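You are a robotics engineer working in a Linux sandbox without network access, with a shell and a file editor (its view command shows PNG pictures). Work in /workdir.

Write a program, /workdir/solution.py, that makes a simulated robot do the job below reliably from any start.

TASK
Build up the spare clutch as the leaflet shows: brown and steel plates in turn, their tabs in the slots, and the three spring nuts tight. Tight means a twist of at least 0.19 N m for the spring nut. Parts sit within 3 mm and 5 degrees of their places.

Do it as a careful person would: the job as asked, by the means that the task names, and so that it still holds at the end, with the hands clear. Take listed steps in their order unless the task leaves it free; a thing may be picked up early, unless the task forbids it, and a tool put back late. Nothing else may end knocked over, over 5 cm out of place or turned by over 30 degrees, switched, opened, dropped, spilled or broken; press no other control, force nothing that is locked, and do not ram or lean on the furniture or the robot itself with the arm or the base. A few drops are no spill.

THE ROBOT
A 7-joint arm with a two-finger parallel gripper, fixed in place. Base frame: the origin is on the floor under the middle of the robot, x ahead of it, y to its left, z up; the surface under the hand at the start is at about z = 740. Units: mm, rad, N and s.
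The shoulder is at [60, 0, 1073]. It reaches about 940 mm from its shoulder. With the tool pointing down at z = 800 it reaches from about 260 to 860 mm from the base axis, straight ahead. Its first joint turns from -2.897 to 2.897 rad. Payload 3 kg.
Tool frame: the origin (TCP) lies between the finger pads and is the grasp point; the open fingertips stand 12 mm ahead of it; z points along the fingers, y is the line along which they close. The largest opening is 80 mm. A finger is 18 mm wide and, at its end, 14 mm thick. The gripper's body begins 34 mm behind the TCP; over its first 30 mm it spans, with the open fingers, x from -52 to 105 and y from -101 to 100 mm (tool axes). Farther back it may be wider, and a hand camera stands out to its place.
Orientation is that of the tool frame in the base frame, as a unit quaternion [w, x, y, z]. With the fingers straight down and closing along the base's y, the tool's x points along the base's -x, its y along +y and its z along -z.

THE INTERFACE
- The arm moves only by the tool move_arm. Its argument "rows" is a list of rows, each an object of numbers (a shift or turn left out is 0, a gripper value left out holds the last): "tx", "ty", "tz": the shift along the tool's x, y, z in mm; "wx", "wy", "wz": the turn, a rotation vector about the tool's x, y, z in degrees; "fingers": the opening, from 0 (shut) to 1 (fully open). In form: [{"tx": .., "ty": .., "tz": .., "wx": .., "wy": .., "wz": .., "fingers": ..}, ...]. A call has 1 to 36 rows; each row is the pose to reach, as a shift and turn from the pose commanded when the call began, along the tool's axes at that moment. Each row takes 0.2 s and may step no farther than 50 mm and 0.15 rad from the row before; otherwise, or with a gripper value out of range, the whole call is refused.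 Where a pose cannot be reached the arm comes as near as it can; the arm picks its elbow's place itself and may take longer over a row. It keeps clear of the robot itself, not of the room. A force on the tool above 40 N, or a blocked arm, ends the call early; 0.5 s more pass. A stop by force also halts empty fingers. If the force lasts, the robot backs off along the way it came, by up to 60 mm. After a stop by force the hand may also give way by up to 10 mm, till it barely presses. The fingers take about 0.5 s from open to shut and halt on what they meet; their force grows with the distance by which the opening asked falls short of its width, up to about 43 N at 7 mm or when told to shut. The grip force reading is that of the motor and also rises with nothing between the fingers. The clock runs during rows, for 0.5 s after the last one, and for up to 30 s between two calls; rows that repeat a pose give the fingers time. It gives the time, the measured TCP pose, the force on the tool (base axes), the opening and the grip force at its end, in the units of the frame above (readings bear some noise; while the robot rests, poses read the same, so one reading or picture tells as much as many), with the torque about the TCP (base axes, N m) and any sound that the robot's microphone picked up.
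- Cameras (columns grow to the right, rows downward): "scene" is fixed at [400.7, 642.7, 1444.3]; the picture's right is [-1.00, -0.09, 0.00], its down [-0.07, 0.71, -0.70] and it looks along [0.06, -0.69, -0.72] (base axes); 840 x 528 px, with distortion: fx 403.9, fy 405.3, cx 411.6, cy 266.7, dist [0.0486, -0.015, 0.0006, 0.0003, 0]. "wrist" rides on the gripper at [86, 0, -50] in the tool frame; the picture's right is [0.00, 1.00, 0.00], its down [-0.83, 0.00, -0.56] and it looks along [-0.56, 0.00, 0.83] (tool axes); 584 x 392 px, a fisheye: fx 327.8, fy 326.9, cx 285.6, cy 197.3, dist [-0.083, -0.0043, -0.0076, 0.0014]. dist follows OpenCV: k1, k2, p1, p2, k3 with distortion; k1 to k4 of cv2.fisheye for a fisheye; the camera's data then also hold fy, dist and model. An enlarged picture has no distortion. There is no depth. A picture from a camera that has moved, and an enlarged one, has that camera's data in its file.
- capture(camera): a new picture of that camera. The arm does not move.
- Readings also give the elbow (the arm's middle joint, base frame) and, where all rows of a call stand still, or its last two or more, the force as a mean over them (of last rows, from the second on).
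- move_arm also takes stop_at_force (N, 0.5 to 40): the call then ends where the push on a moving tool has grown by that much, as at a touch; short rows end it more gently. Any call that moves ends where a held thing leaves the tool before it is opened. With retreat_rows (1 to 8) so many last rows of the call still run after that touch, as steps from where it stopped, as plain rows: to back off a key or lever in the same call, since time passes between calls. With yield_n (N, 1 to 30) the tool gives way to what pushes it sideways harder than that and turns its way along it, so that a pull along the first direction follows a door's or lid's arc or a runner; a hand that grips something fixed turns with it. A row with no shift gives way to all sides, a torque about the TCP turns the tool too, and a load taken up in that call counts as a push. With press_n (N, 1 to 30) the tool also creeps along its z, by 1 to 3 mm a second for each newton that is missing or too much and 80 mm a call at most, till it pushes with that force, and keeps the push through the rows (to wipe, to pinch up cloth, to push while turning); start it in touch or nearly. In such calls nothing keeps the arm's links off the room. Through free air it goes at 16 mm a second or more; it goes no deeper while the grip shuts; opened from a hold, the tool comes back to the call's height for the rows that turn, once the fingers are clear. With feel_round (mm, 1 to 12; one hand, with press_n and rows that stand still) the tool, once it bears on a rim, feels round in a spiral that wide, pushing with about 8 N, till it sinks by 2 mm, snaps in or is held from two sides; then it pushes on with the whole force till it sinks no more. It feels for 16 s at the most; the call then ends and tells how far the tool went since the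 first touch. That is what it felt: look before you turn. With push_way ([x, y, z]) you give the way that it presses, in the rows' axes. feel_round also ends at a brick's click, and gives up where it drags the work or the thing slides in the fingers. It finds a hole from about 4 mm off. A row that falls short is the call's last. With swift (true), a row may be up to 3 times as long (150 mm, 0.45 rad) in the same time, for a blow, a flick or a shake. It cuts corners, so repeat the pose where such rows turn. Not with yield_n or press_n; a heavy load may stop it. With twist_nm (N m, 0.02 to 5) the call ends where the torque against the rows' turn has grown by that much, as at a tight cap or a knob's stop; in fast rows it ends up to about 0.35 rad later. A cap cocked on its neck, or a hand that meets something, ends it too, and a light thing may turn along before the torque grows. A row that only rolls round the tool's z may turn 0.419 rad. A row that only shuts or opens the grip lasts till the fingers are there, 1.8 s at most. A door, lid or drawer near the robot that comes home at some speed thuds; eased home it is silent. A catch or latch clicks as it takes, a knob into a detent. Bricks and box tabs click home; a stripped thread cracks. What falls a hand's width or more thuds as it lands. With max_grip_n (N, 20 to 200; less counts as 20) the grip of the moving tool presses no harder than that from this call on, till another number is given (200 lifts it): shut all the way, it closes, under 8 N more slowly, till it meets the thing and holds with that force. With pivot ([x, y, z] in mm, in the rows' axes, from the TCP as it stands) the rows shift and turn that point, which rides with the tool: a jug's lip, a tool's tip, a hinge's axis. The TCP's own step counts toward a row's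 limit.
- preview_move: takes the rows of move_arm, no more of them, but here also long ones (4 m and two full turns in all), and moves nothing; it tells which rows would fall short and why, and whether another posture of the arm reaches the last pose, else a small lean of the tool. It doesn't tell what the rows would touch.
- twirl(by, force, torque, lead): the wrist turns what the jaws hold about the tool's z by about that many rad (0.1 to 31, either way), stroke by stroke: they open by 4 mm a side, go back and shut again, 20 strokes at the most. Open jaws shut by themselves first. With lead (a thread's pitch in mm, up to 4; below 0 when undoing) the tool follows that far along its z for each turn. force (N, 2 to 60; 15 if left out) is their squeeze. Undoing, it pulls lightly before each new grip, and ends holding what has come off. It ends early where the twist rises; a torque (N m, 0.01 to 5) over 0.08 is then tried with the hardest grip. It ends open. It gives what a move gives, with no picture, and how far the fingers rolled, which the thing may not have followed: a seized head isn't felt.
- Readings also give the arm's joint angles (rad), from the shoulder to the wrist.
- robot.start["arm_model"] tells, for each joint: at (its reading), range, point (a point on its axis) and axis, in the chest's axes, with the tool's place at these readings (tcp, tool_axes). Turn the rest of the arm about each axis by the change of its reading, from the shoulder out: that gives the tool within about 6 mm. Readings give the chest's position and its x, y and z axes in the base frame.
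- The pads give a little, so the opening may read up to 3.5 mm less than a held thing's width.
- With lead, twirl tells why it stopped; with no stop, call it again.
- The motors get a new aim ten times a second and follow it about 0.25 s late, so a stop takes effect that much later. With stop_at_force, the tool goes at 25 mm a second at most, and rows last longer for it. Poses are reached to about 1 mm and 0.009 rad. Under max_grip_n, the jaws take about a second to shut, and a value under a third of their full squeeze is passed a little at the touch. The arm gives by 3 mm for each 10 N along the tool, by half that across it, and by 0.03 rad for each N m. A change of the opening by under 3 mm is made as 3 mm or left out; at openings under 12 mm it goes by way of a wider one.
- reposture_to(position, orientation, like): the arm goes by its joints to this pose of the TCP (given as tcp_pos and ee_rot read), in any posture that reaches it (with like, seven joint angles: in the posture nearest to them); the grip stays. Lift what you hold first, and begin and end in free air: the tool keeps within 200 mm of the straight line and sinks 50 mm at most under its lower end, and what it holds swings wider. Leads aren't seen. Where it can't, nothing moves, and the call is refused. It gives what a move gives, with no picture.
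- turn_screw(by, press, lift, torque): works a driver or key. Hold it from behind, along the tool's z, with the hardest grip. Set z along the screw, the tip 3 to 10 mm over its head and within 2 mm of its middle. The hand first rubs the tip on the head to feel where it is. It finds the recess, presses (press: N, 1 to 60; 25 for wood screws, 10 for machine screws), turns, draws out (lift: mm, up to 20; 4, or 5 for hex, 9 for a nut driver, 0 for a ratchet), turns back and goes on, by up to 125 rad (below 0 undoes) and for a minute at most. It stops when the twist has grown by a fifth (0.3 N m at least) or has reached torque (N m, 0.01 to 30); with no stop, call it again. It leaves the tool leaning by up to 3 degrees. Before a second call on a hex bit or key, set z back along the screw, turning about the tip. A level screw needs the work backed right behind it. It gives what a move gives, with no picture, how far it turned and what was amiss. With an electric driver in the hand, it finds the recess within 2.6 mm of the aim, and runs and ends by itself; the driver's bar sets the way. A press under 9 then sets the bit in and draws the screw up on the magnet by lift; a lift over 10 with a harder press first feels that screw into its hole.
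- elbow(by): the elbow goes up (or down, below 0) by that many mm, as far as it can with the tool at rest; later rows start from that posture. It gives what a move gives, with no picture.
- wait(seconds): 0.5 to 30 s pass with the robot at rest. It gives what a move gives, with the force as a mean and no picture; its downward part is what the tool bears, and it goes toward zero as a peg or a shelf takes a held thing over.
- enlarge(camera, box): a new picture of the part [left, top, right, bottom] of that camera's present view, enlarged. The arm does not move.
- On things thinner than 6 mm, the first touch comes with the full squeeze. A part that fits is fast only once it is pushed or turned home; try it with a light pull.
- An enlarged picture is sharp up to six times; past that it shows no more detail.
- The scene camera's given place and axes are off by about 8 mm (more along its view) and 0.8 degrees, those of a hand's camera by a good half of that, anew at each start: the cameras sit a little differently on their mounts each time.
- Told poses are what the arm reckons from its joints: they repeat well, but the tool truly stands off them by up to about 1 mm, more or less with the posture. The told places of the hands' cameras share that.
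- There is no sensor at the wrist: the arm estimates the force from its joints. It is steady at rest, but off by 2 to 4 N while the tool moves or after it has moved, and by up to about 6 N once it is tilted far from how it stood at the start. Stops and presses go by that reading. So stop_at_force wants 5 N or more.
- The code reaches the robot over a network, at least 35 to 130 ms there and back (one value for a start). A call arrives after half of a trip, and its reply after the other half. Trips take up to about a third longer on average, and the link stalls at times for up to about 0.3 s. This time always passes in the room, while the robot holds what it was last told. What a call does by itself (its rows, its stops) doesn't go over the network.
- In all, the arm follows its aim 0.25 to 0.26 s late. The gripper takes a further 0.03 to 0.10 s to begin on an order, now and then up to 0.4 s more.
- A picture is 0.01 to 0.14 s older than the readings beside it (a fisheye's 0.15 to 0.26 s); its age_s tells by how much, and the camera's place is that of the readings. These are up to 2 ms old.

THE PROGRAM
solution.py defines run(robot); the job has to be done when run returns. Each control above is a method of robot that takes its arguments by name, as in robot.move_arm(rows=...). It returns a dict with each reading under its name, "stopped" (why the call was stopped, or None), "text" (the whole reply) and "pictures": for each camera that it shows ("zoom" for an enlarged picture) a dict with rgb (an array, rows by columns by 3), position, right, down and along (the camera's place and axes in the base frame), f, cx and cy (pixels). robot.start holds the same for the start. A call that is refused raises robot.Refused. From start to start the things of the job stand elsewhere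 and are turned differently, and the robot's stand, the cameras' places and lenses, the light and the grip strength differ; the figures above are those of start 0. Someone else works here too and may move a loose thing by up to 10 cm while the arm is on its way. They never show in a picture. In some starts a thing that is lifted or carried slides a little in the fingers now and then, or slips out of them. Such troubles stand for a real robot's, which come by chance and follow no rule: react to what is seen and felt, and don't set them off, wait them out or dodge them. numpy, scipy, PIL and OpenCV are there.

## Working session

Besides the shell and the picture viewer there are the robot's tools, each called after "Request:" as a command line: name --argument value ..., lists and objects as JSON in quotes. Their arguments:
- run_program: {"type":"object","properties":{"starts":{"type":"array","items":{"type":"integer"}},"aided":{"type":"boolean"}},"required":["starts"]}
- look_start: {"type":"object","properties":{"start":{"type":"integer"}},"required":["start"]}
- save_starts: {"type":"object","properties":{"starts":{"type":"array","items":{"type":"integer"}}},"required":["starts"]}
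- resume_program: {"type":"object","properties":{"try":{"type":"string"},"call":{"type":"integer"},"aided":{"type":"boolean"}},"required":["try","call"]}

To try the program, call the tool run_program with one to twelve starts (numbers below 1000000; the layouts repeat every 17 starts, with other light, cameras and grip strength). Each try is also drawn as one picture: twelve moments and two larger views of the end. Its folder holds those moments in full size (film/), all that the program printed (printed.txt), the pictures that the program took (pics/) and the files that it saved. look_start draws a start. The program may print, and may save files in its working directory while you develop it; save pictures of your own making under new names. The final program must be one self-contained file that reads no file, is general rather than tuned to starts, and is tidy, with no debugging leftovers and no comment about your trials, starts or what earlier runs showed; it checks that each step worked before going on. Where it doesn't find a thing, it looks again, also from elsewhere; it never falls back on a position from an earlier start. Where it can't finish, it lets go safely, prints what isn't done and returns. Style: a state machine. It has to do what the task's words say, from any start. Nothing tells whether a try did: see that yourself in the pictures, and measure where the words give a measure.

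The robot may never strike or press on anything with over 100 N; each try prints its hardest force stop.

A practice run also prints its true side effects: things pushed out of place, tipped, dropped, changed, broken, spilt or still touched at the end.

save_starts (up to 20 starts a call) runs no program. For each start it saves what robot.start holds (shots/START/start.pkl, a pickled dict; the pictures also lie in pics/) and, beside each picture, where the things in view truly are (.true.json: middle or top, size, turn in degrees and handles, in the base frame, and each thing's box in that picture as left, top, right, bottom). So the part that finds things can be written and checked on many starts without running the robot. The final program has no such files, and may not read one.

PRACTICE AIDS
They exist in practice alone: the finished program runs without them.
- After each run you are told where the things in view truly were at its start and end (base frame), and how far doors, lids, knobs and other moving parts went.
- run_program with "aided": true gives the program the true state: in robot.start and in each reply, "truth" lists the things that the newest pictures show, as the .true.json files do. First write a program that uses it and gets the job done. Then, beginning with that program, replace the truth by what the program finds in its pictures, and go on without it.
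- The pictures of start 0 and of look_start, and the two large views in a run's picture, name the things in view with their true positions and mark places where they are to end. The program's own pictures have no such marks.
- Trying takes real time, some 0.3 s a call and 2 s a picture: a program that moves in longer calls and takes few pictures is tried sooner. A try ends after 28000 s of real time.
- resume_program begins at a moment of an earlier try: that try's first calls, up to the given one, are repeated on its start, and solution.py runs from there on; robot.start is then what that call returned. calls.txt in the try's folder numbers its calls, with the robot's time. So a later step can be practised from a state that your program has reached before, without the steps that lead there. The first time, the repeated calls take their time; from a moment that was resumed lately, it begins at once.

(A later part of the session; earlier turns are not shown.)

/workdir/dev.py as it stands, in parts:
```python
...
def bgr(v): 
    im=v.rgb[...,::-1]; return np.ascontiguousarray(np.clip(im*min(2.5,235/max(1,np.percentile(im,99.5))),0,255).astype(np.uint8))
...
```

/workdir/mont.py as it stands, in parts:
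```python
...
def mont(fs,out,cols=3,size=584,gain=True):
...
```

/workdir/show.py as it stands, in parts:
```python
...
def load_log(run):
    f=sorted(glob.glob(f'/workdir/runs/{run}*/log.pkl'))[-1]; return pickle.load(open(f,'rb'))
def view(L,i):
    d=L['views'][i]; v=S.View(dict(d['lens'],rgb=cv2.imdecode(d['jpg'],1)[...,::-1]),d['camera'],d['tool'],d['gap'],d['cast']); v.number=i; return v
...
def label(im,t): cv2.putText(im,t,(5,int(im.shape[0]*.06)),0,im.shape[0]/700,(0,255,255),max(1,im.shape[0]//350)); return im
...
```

```bash
cd /workdir; head -c 9000 runs/032_start27/printed.txt | cut -c1-200 | head -85
```

```text
[0] probe step 13 call 588 t 1330 cpu 0
    #0 socket socket v0 q 0.53 [676.1 -37.2 782.1] tilt 2.1 yaw -46.2 
   end 0.61 [ -5.92   1.89 204.5 ] free [ 2.01 -1.79  7.57] 0.7
    #1 socket socket v1 q 0.64 [515.3 331.2 863.4] tilt 0.2 yaw -39.0 
   end 0.55 [ -5.79   1.82 204.5 ] free [ 1.78 -1.21  6.67] 0.74
    #2 basket basket v2 q 0.78 [536.7 325.9 783.9] tilt 0.1 yaw 135.9 err [-0.3 -0.1 -0.1] tilt 0 yaw -44.0
[([537.0, 326.0], -44.0), ([552.0, 342.0], -27.0), ([515.0, 331.0], -68.0), ([543.0, 305.0], -56.0)]
   hover end [ 1.11 -0.42 53.84] yaw 141.0 F [ 1.72  1.13 -2.58] [0.01, 0.21, -0.08] gap 33.1 None t 1338.2
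   touch end [ 0.61 -0.82 43.94] yaw 141.0 F [ 1.6  0.8 -0.6] [0.02, 0.36, -0.09] gap 32.5 stopped in row 8: the force on the tool changed by as much as was asked; the commanded pose now lies on the r
    #3 socket socket v3 q 0.62 [516.1 330.7 843. ] tilt 0.3 yaw -39.0 
   end 0.58 [ -5.8    1.58 204.5 ] free [ 1.9  -1.52  7.69] 0.75
   seen end [ 0.75 -0.62 43.94] yaw 141.0 F [ 1.6  0.8 -0.6] [0.02, 0.36, -0.09] gap 32.5 stopped in row 8: the force on the tool changed by as much as was asked; the commanded pose now lies on the ro
   step end [ 1.45 -0.8  43.84] yaw 136.3 F [1.  0.1 6.5] [-0.2, 0.46, -0.07] gap 32.5 None t 1341.7
   step end [ 0.55 -0.87 43.85] yaw 131.0 F [1.2 1.6 8. ] [-0.26, 0.34, -0.09] gap 32.5 None t 1342.8
   step end [ 0.1  -0.15 43.84] yaw 126.3 F [1.7 0.2 6. ] [-0.3, 0.41, 0.04] gap 32.5 None t 1344.0
   step end [ 0.47  0.37 43.44] yaw 121.0 F [0.9 0.6 7.3] [-0.13, 0.26, 0.0] gap 32.5 None t 1345.2
   step end [ 0.39 -0.21 43.84] yaw 116.1 F [ 0.1 -0.2  7. ] [-0.07, 0.1, -0.01] gap 32.5 None t 1346.3
   step end [ 0.41 -0.06 43.84] yaw 111.2 F [0.7 1.  5.3] [-0.16, 0.27, -0.1] gap 32.5 None t 1347.5
   step end [ 0.39 -0.16 43.84] yaw 106.0 F [0.3 0.4 6.8] [-0.13, 0.23, -0.05] gap 32.5 None t 1348.6
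   step end [ 0.39 -0.27 43.84] yaw 101.1 F [ 0.1 -0.1  4.7] [0.0, 0.12, -0.18] gap 32.5 None t 1349.8
   step end [ 0.49 -0.13 43.84] yaw 96.2 F [0.9 0.5 7.3] [-0.15, 0.36, -0.32] gap 32.5 None t 1351.0
   step end [ 0.36  0.07 43.74] yaw 91.0 F [-0.3  0.9  7.1] [-0.14, 0.26, -0.14] gap 32.5 None t 1352.1
   step end [ 0.71 -0.09 43.64] yaw 85.9 F [2.1 1.6 6.1] [-0.08, 0.34, -0.09] gap 32.5 None t 1353.3
   step end [ 0.32  0.09 39.84] yaw 81.1 F [ 1.7  1.2 -1.5] [-0.05, 0.22, 0.02] gap 32.5 None t 1354.5
   step end [ 0.8   0.41 34.74] yaw 75.9 F [0.9 0.5 4.6] [-0.1, 0.23, -0.01] gap 32.5 None t 1355.6
   sunk end [ 0.66  0.28 34.74] yaw 75.9 F [1.6 0.2 6.1] [-0.06, 0.23, 0.04] gap 32.5 None t 1356.6
    #4 socket socket v4 q 0.62 [515.5 331.3 833.8] tilt 0.1 yaw -104.1 
   end 0.60 [ -5.42   2.02 204.51] free [-0.59 -2.39  7.72] 0.76
   seen end [ 0.14  0.01 34.74] yaw 75.9 F [1.6 0.2 6.1] [-0.06, 0.23, 0.04] gap 32.5 None t 1356.6
   twist end [ 0.39  0.2  34.64] yaw 50.8 F [-0.1  0.7  0.3] [-0.09, -0.02, 0.1] gap 32.5 stopped in row 14: the torque grew by the amount asked; the commanded pose is now the measured one t 1361.7
   rest end [ 0.39  0.2  34.64] yaw 50.8 F [-0.02  0.63 -0.03] [-0.07, -0.04, 0.14] gap 32.5 None t 1362.8
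   back end [ 0.44 -0.23 34.74] yaw 53.7 F [ 1.3  2.2 -0.1] [-0.39, 0.18, 0.13] gap 32.5 None t 1363.9
   up end [ 0.54 -0.13 59.94] yaw 53.7 F [ 1.36  2.52 -1.47] [-0.38, 0.3, 0.04] gap 32.5 None t 1366.7
    #5 socket socket v5 q 0.63 [515.3 330.9 859. ] tilt 0.2 yaw -126.3 
   end 0.55 [ -4.85   2.39 204.52] free [-1.25 -2.17  7.81] 0.76
[([537.0, 326.0], -44.0), ([552.0, 342.0], -27.0), ([515.0, 331.0], -91.0), ([543.0, 305.0], -56.0)]
    #6 socket socket v6 q 0.59 [542.4 305.4 865.1] tilt 0.0 yaw -42.5 
   end 0.59 [ -4.88   2.16 204.52] free [ 1.89 -1.77  7.99] 0.75
    #7 basket basket v7 q 0.75 [536.8 325.6 783.8] tilt 0.0 yaw 135.9 err [-0.2 -0.4 -0.2] tilt 0 yaw -44.0
[([537.0, 326.0], -44.0), ([552.0, 342.0], -27.0), ([515.0, 331.0], -91.0), ([543.0, 305.0], -56.0)]
   hover end [ 0.49 -0.41 52.94] yaw 137.0 F [ 1.73  0.71 -2.12] [-0.1, 0.24, -0.1] gap 32.5 None t 1373.5
   touch end [-0.16  0.01 43.84] yaw 137.0 F [ 1.3  1.  -0.4] [-0.14, 0.19, -0.05] gap 32.5 stopped in row 8: the force on the tool changed by as much as was asked; the commanded pose now lies on the 
    #8 socket socket v8 q 0.60 [542.6 304.4 842.8] tilt 0.1 yaw -43.0 
   end 0.58 [ -4.83   2.31 204.52] free [ 2.   -1.68  8.09] 0.73
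   seen end [-0.23 -0.13 43.84] yaw 137.0 F [ 1.3  1.  -0.4] [-0.14, 0.19, -0.05] gap 32.5 stopped in row 8: the force on the tool changed by as much as was asked; the commanded pose now lies on the r
   step end [-0.32  0.11 43.74] yaw 132.4 F [-0.9  1.3  5.8] [0.0, 0.22, 0.04] gap 32.5 None t 1376.9
   step end [-0.4  -0.24 43.84] yaw 127.0 F [-0.2  0.6  6.8] [-0.11, 0.16, 0.0] gap 32.5 None t 1378.0
   step end [-0.36 -0.03 43.84] yaw 122.5 F [0.5 0.3 5.1] [0.14, 0.09, 0.07] gap 32.5 None t 1379.2
   step end [-0.34 -0.08 43.85] yaw 117.1 F [2.2 3.  6.2] [-0.36, 0.09, 0.03] gap 32.5 None t 1380.5
   step end [-0.27  0.12 43.74] yaw 112.2 F [0.6 1.2 5.5] [-0.1, 0.13, -0.08] gap 32.5 None t 1381.6
   step end [ 0.12 -0.36 43.64] yaw 107.2 F [0.9 0.8 6.5] [-0.13, 0.07, -0.12] gap 32.5 None t 1382.8
   step end [-0.02 -0.14 43.64] yaw 102.3 F [0.6 0.4 5.3] [0.09, 0.03, 0.05] gap 32.5 None t 1384.0
   step end [-0.07  0.69 43.44] yaw 96.9 F [0.7 0.5 5.5] [0.03, 0.1, 0.01] gap 32.5 None t 1385.1
   step end [-0.26  0.47 39.64] yaw 92.3 F [ 0.1  2.  -2.5] [-0.12, 0.06, -0.18] gap 32.5 None t 1386.3
   step end [-0.31  0.22 35.24] yaw 87.1 F [0.7 2.7 8.5] [-0.01, 0.28, 0.03] gap 32.5 None t 1387.4
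   sunk end [-0.29  0.4  35.24] yaw 87.1 F [0.7 2.9 6.7] [0.08, 0.28, 0.01] gap 32.5 None t 1388.4
    #9 socket socket v9 q 0.61 [542.7 304.7 834.2] tilt 0.3 yaw -92.9 
   end 0.58 [ -4.63   2.28 204.52] free [-0.19 -2.66  8.08] 0.74
   seen end [-0.27  0.2  35.25] yaw 87.1 F [0.7 2.9 6.7] [0.08, 0.28, 0.01] gap 32.5 None t 1388.4
   twist end [-0.05  0.03 35.15] yaw 68.7 F [ 0.5  1.2 -1.8] [-0.06, 0.24, 0.26] gap 32.5 stopped in row 10: the torque grew by the amount asked; the commanded pose is now the measured one t 1392.6
   rest end [-0.16  0.03 35.15] yaw 68.8 F [ 0.61  1.21 -1.8 ] [-0.04, 0.23, 0.23] gap 32.5 None t 1393.6
   back end [-0.03  0.32 35.05] yaw 71.6 F [0.8 1.9 0.2] [-0.22, 0.18, 0.14] gap 32.5 None t 1394.8
   up end [ 0.17  0.02 59.75] yaw 71.6 F [ 2.01  1.15 -2.23] [-0.12, 0.31, -0.18] gap 32.5 None t 1397.6
    #10 socket socket v10 q 0.61 [542.8 304.5 858.7] tilt 0.4 yaw -108.4 
   end 0.52 [ -4.47   2.57 204.52] free [-0.67 -2.78  8.84] 0.77
[([537.0, 326.0], -44.0), ([552.0, 342.0], -27.0), ([515.0, 331.0], -91.0), ([543.0, 305.0], -73.0)]
    #11 socket socket v11 q 0.62 [551.4 342.3 864.8] tilt 0.2 yaw -40.0 
   end 0.63 [ -4.52   2.36 204.53] free [ 1.86 -1.55  7.49] 0.73
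    #12 basket basket v12 q 0.79 [536.7 325.6 783.8] tilt 0.1 yaw 136.0 err [-0.3 -0.4 -0.2] tilt 0 yaw -44.0
[([537.0, 326.0], -44.0), ([552.0, 342.0], -27.0), ([515.0, 331.0], -91.0), ([543.0, 305.0], -73.0)]
   hover end [ 0.39  0.82 53.05] yaw 140.0 F [ 1.35  1.05 -0.59] [0.02, 0.22, 0.09] gap 32.5 None t 1404.0
   touch end [-0.61 -1.68 44.06] yaw 139.6 F [0.2 0.9 0.5] [0.12, 0.21, 0.07] gap 32.5 stopped in row 9: the force on the tool changed by as much as was asked; the commanded pose now lies on the row's
    #13 socket socket v13 q 0.67 [551.4 340.1 843. ] tilt 0.4 yaw -40.4 
   end 0.57 [ -4.66   2.24 204.52] free [ 1.05 -0.83  4.1 ] 0.7
   seen end [-0.63 -1.5  44.06] yaw 139.6 F [0.2 0.9 0.5] [0.12, 0.21, 0.07] gap 32.5 stopped in row 9: the force on the tool changed by as much as was asked; the commanded pose now lies on the row's 
   step end [-0.61 -1.36 44.06] yaw 134.8 F [-0.4  0.9  5.9] [-0.08, 0.26, 0.06] gap 32.5 None t 1407.6
   step end [-0.15 -0.9  44.05] yaw 129.8 F [-0.2  1.   6. ] [-0.15, 0.34, 0.04] gap 32.5 None t 1408.8
   step end [ 0.63 -0.3  43.15] yaw 124.5 F [-0.1  1.2  4.2] [-0.15, 0.42, -0.15] gap 32.2 None t 1409.9
   step end [ 0.64 -0.48 37.45] yaw 119.5 F [ 0.7  1.2 -0.3] [-0.01, 0.09, -0.01] gap 32.2 None t 1411.1
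   sunk end [ 1.2  -0.48 34.86] yaw 119.5 F [-0.1  0.1  0.3] [0.07, 0.04, 0.01] gap 32.2 None t 1412.1
    #14 socket socket v14 q 0.69 [552.5 341.6 833.8] tilt 0.3 yaw -60.5 
   end 0.60 [ -5.47   2.42 204.5 ] free [ 0.6  -1.12  3.92] 0.71
   seen end [ 0.64  0.13 34.86] yaw 119.5 F [-0.1  0.1  0.3] [0.07, 0.04, 0.01] gap 32.2 None t 1412.1
   more end [ 0.19 -0.4  34.86] yaw 113.7 F [-0.4  1.5 -1.1] [-0.04, 0.0, 0.09] gap 32.2 None t 1413.7
   more end [ 0.06 -0.26 34.86] yaw 108.1 F [-2.7  3.2 -0.7] [-0.03, 0.03, 0.14] gap 32.2 None t 1415.0
```

```bash
cd /workdir; cat show.py | head -60; grep -n "handle\|#.*driver" runs/030_start27/printed.txt | head; ls runs | tail -20; ls runs/025_start27/pics | head -30
```

```text
# python3 show.py RUN COLS SIZE fit#... | vN ; draws logged fits
from dev import *
import sys
def load_log(run):
    f=sorted(glob.glob(f'/workdir/runs/{run}*/log.pkl'))[-1]; return pickle.load(open(f,'rb'))
def view(L,i):
    d=L['views'][i]; v=S.View(dict(d['lens'],rgb=cv2.imdecode(d['jpg'],1)[...,::-1]),d['camera'],d['tool'],d['gap'],d['cast']); v.number=i; return v
SHAPES={x.name:x for x in list(S.LOOKS)+[S.BASKET,S.LEAFLET,S.PLATE_BOARD,S.SPRING_BOARD]}
def bench_at(L,k):
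    st=L['states'][k]; b=S.Bench.__new__(S.Bench); un=lambda t: t and S.Thing(SHAPES[t[0]],t[1])
    b.arm=S.Arm.__new__(S.Arm); b.arm.kinematics=S.Kinematics(L['start']); b.arm.read(st['reply'])
    b.reaches,b.bearing=b.arm.kinematics.reaches,b.arm.kinematics.bearing
    b.eye=S.Eye.__new__(S.Eye); b.eye.arm=b.arm; b.eye.mount,b.eye.cast,b.eye.lens,b.eye.size=st['mount'],st['cast'],st['lens'],st['size']
    b.table=S.Table(*st['table']); b.basket,b.leaflet,b.plate_board,b.spring_board=map(un,st['fixed'])
    b.loose,b.fitted,b.held,b.held_width=list(map(un,st['loose'])),list(map(un,st['fitted'])),un(st['held']),st['held_width']
    part=st['part'] and next((t for t in b.loose if np.allclose(t.frame,st['part'][1])),un(st['part']))
    return b,part
def label(im,t): cv2.putText(im,t,(5,int(im.shape[0]*.06)),0,im.shape[0]/700,(0,255,255),max(1,im.shape[0]//350)); return im
if __name__=='__main__':
    L=load_log(sys.argv[1]); ims=[]
    for a in sys.argv[4:]:
        if a[0]=='v':
            r=[int(x) for x in a[1:].split('-')]
            ims+=[label(bgr(view(L,i)),'v%d'%i) for i in range(r[0],r[-1]+1)]; continue
        tag,nums,name,frame,q,pts=L['fits'][int(a)]
        for i,P in zip(nums,pts):
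            v=view(L,i); im=bgr(v)
            for p in v.project(P): cv2.circle(im,(int(p[0]*8),int(p[1]*8)),9,(0,255,255),-1,cv2.LINE_AA,3)
            ims.append(label(im,'#%s %s v%d q%.2f'%(a,tag,i,q)))
    mont(ims,'tmp/m.png',int(sys.argv[2]),int(sys.argv[3]),gain=False)
2:    #0 handle nut driver v0 q 0.45 [681.5 -41.2 880.9] tilt 1.6 yaw -46.2 err [-0.5  0.8 -1.1] tilt 91 yaw 139.0
3:   handle [[-1.9, 0.32, 205.68], [2.89, -0.06, 0.54]] [0.36, 0.4, 0.45, 0.44, 0.44, 0.44, 0.29]
7:    #2 handle nut driver v2 q 0.52 [521.9 328.4 972.1] tilt 2.9 yaw -39.0 err [-1.1  1.4  0.1] tilt 90 yaw 174.0
8:   handle [[-6.62, 1.4, 204.17], [4.3, -0.33, -0.74]] [0.3, 0.38, 0.47, 0.52, 0.47, 0.43, 0.26]
16:    #5 handle nut driver v8 q 0.52 [546.2 301.  971.3] tilt 3.8 yaw -42.9 err [-1.8  1.   0.3] tilt 91 yaw 176.0
17:   handle [[-9.04, 4.87, 203.47], [4.14, -0.36, -1.24]] [0.36, 0.33, 0.42, 0.52, 0.52, 0.44, 0.4]
25:    #8 handle nut driver v14 q 0.61 [560.3 338.7 971. ] tilt 4.8 yaw -40.3 err [-1.7  0.7  1. ] tilt 92 yaw 169.0
26:   handle [[-10.83, 4.5, 202.36], [4.78, -0.52, -2.18]] [0.32, 0.4, 0.5, 0.61, 0.53, 0.44, 0.39]
021_start24
021_start25
021_start26
021_start27
021_start28
021_start30
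021_start31
021_start32
021_start33
022_start27
023_start27
024_start24
025_start27
026_start27
027_start27
028_start27
029_start27
030_start27
031_start27
032_start27
643_zoom.json
643_zoom.png
645_zoom.json
645_zoom.png
647_zoom.json
647_zoom.png
649_zoom.json
649_zoom.png
651_zoom.json
651_zoom.png
653_zoom.json
653_zoom.png
655_zoom.json
655_zoom.png
659_zoom.json
659_zoom.png
```

```bash
cd /workdir; python3 - <<'EOF'
from show import *
L=load_log('025_start27'); print(len(L['views']))
ims=[label(bgr(view(L,i)),'v%d'%i) for i in range(min(4,len(L['views'])))]
L=load_log('030_start27'); ims+=[label(bgr(view(L,i)),'v%d'%i) for i in (0,14)]
mont(ims,'tmp/m.png',3,640,gain=False)
EOF
```

```text
8
```

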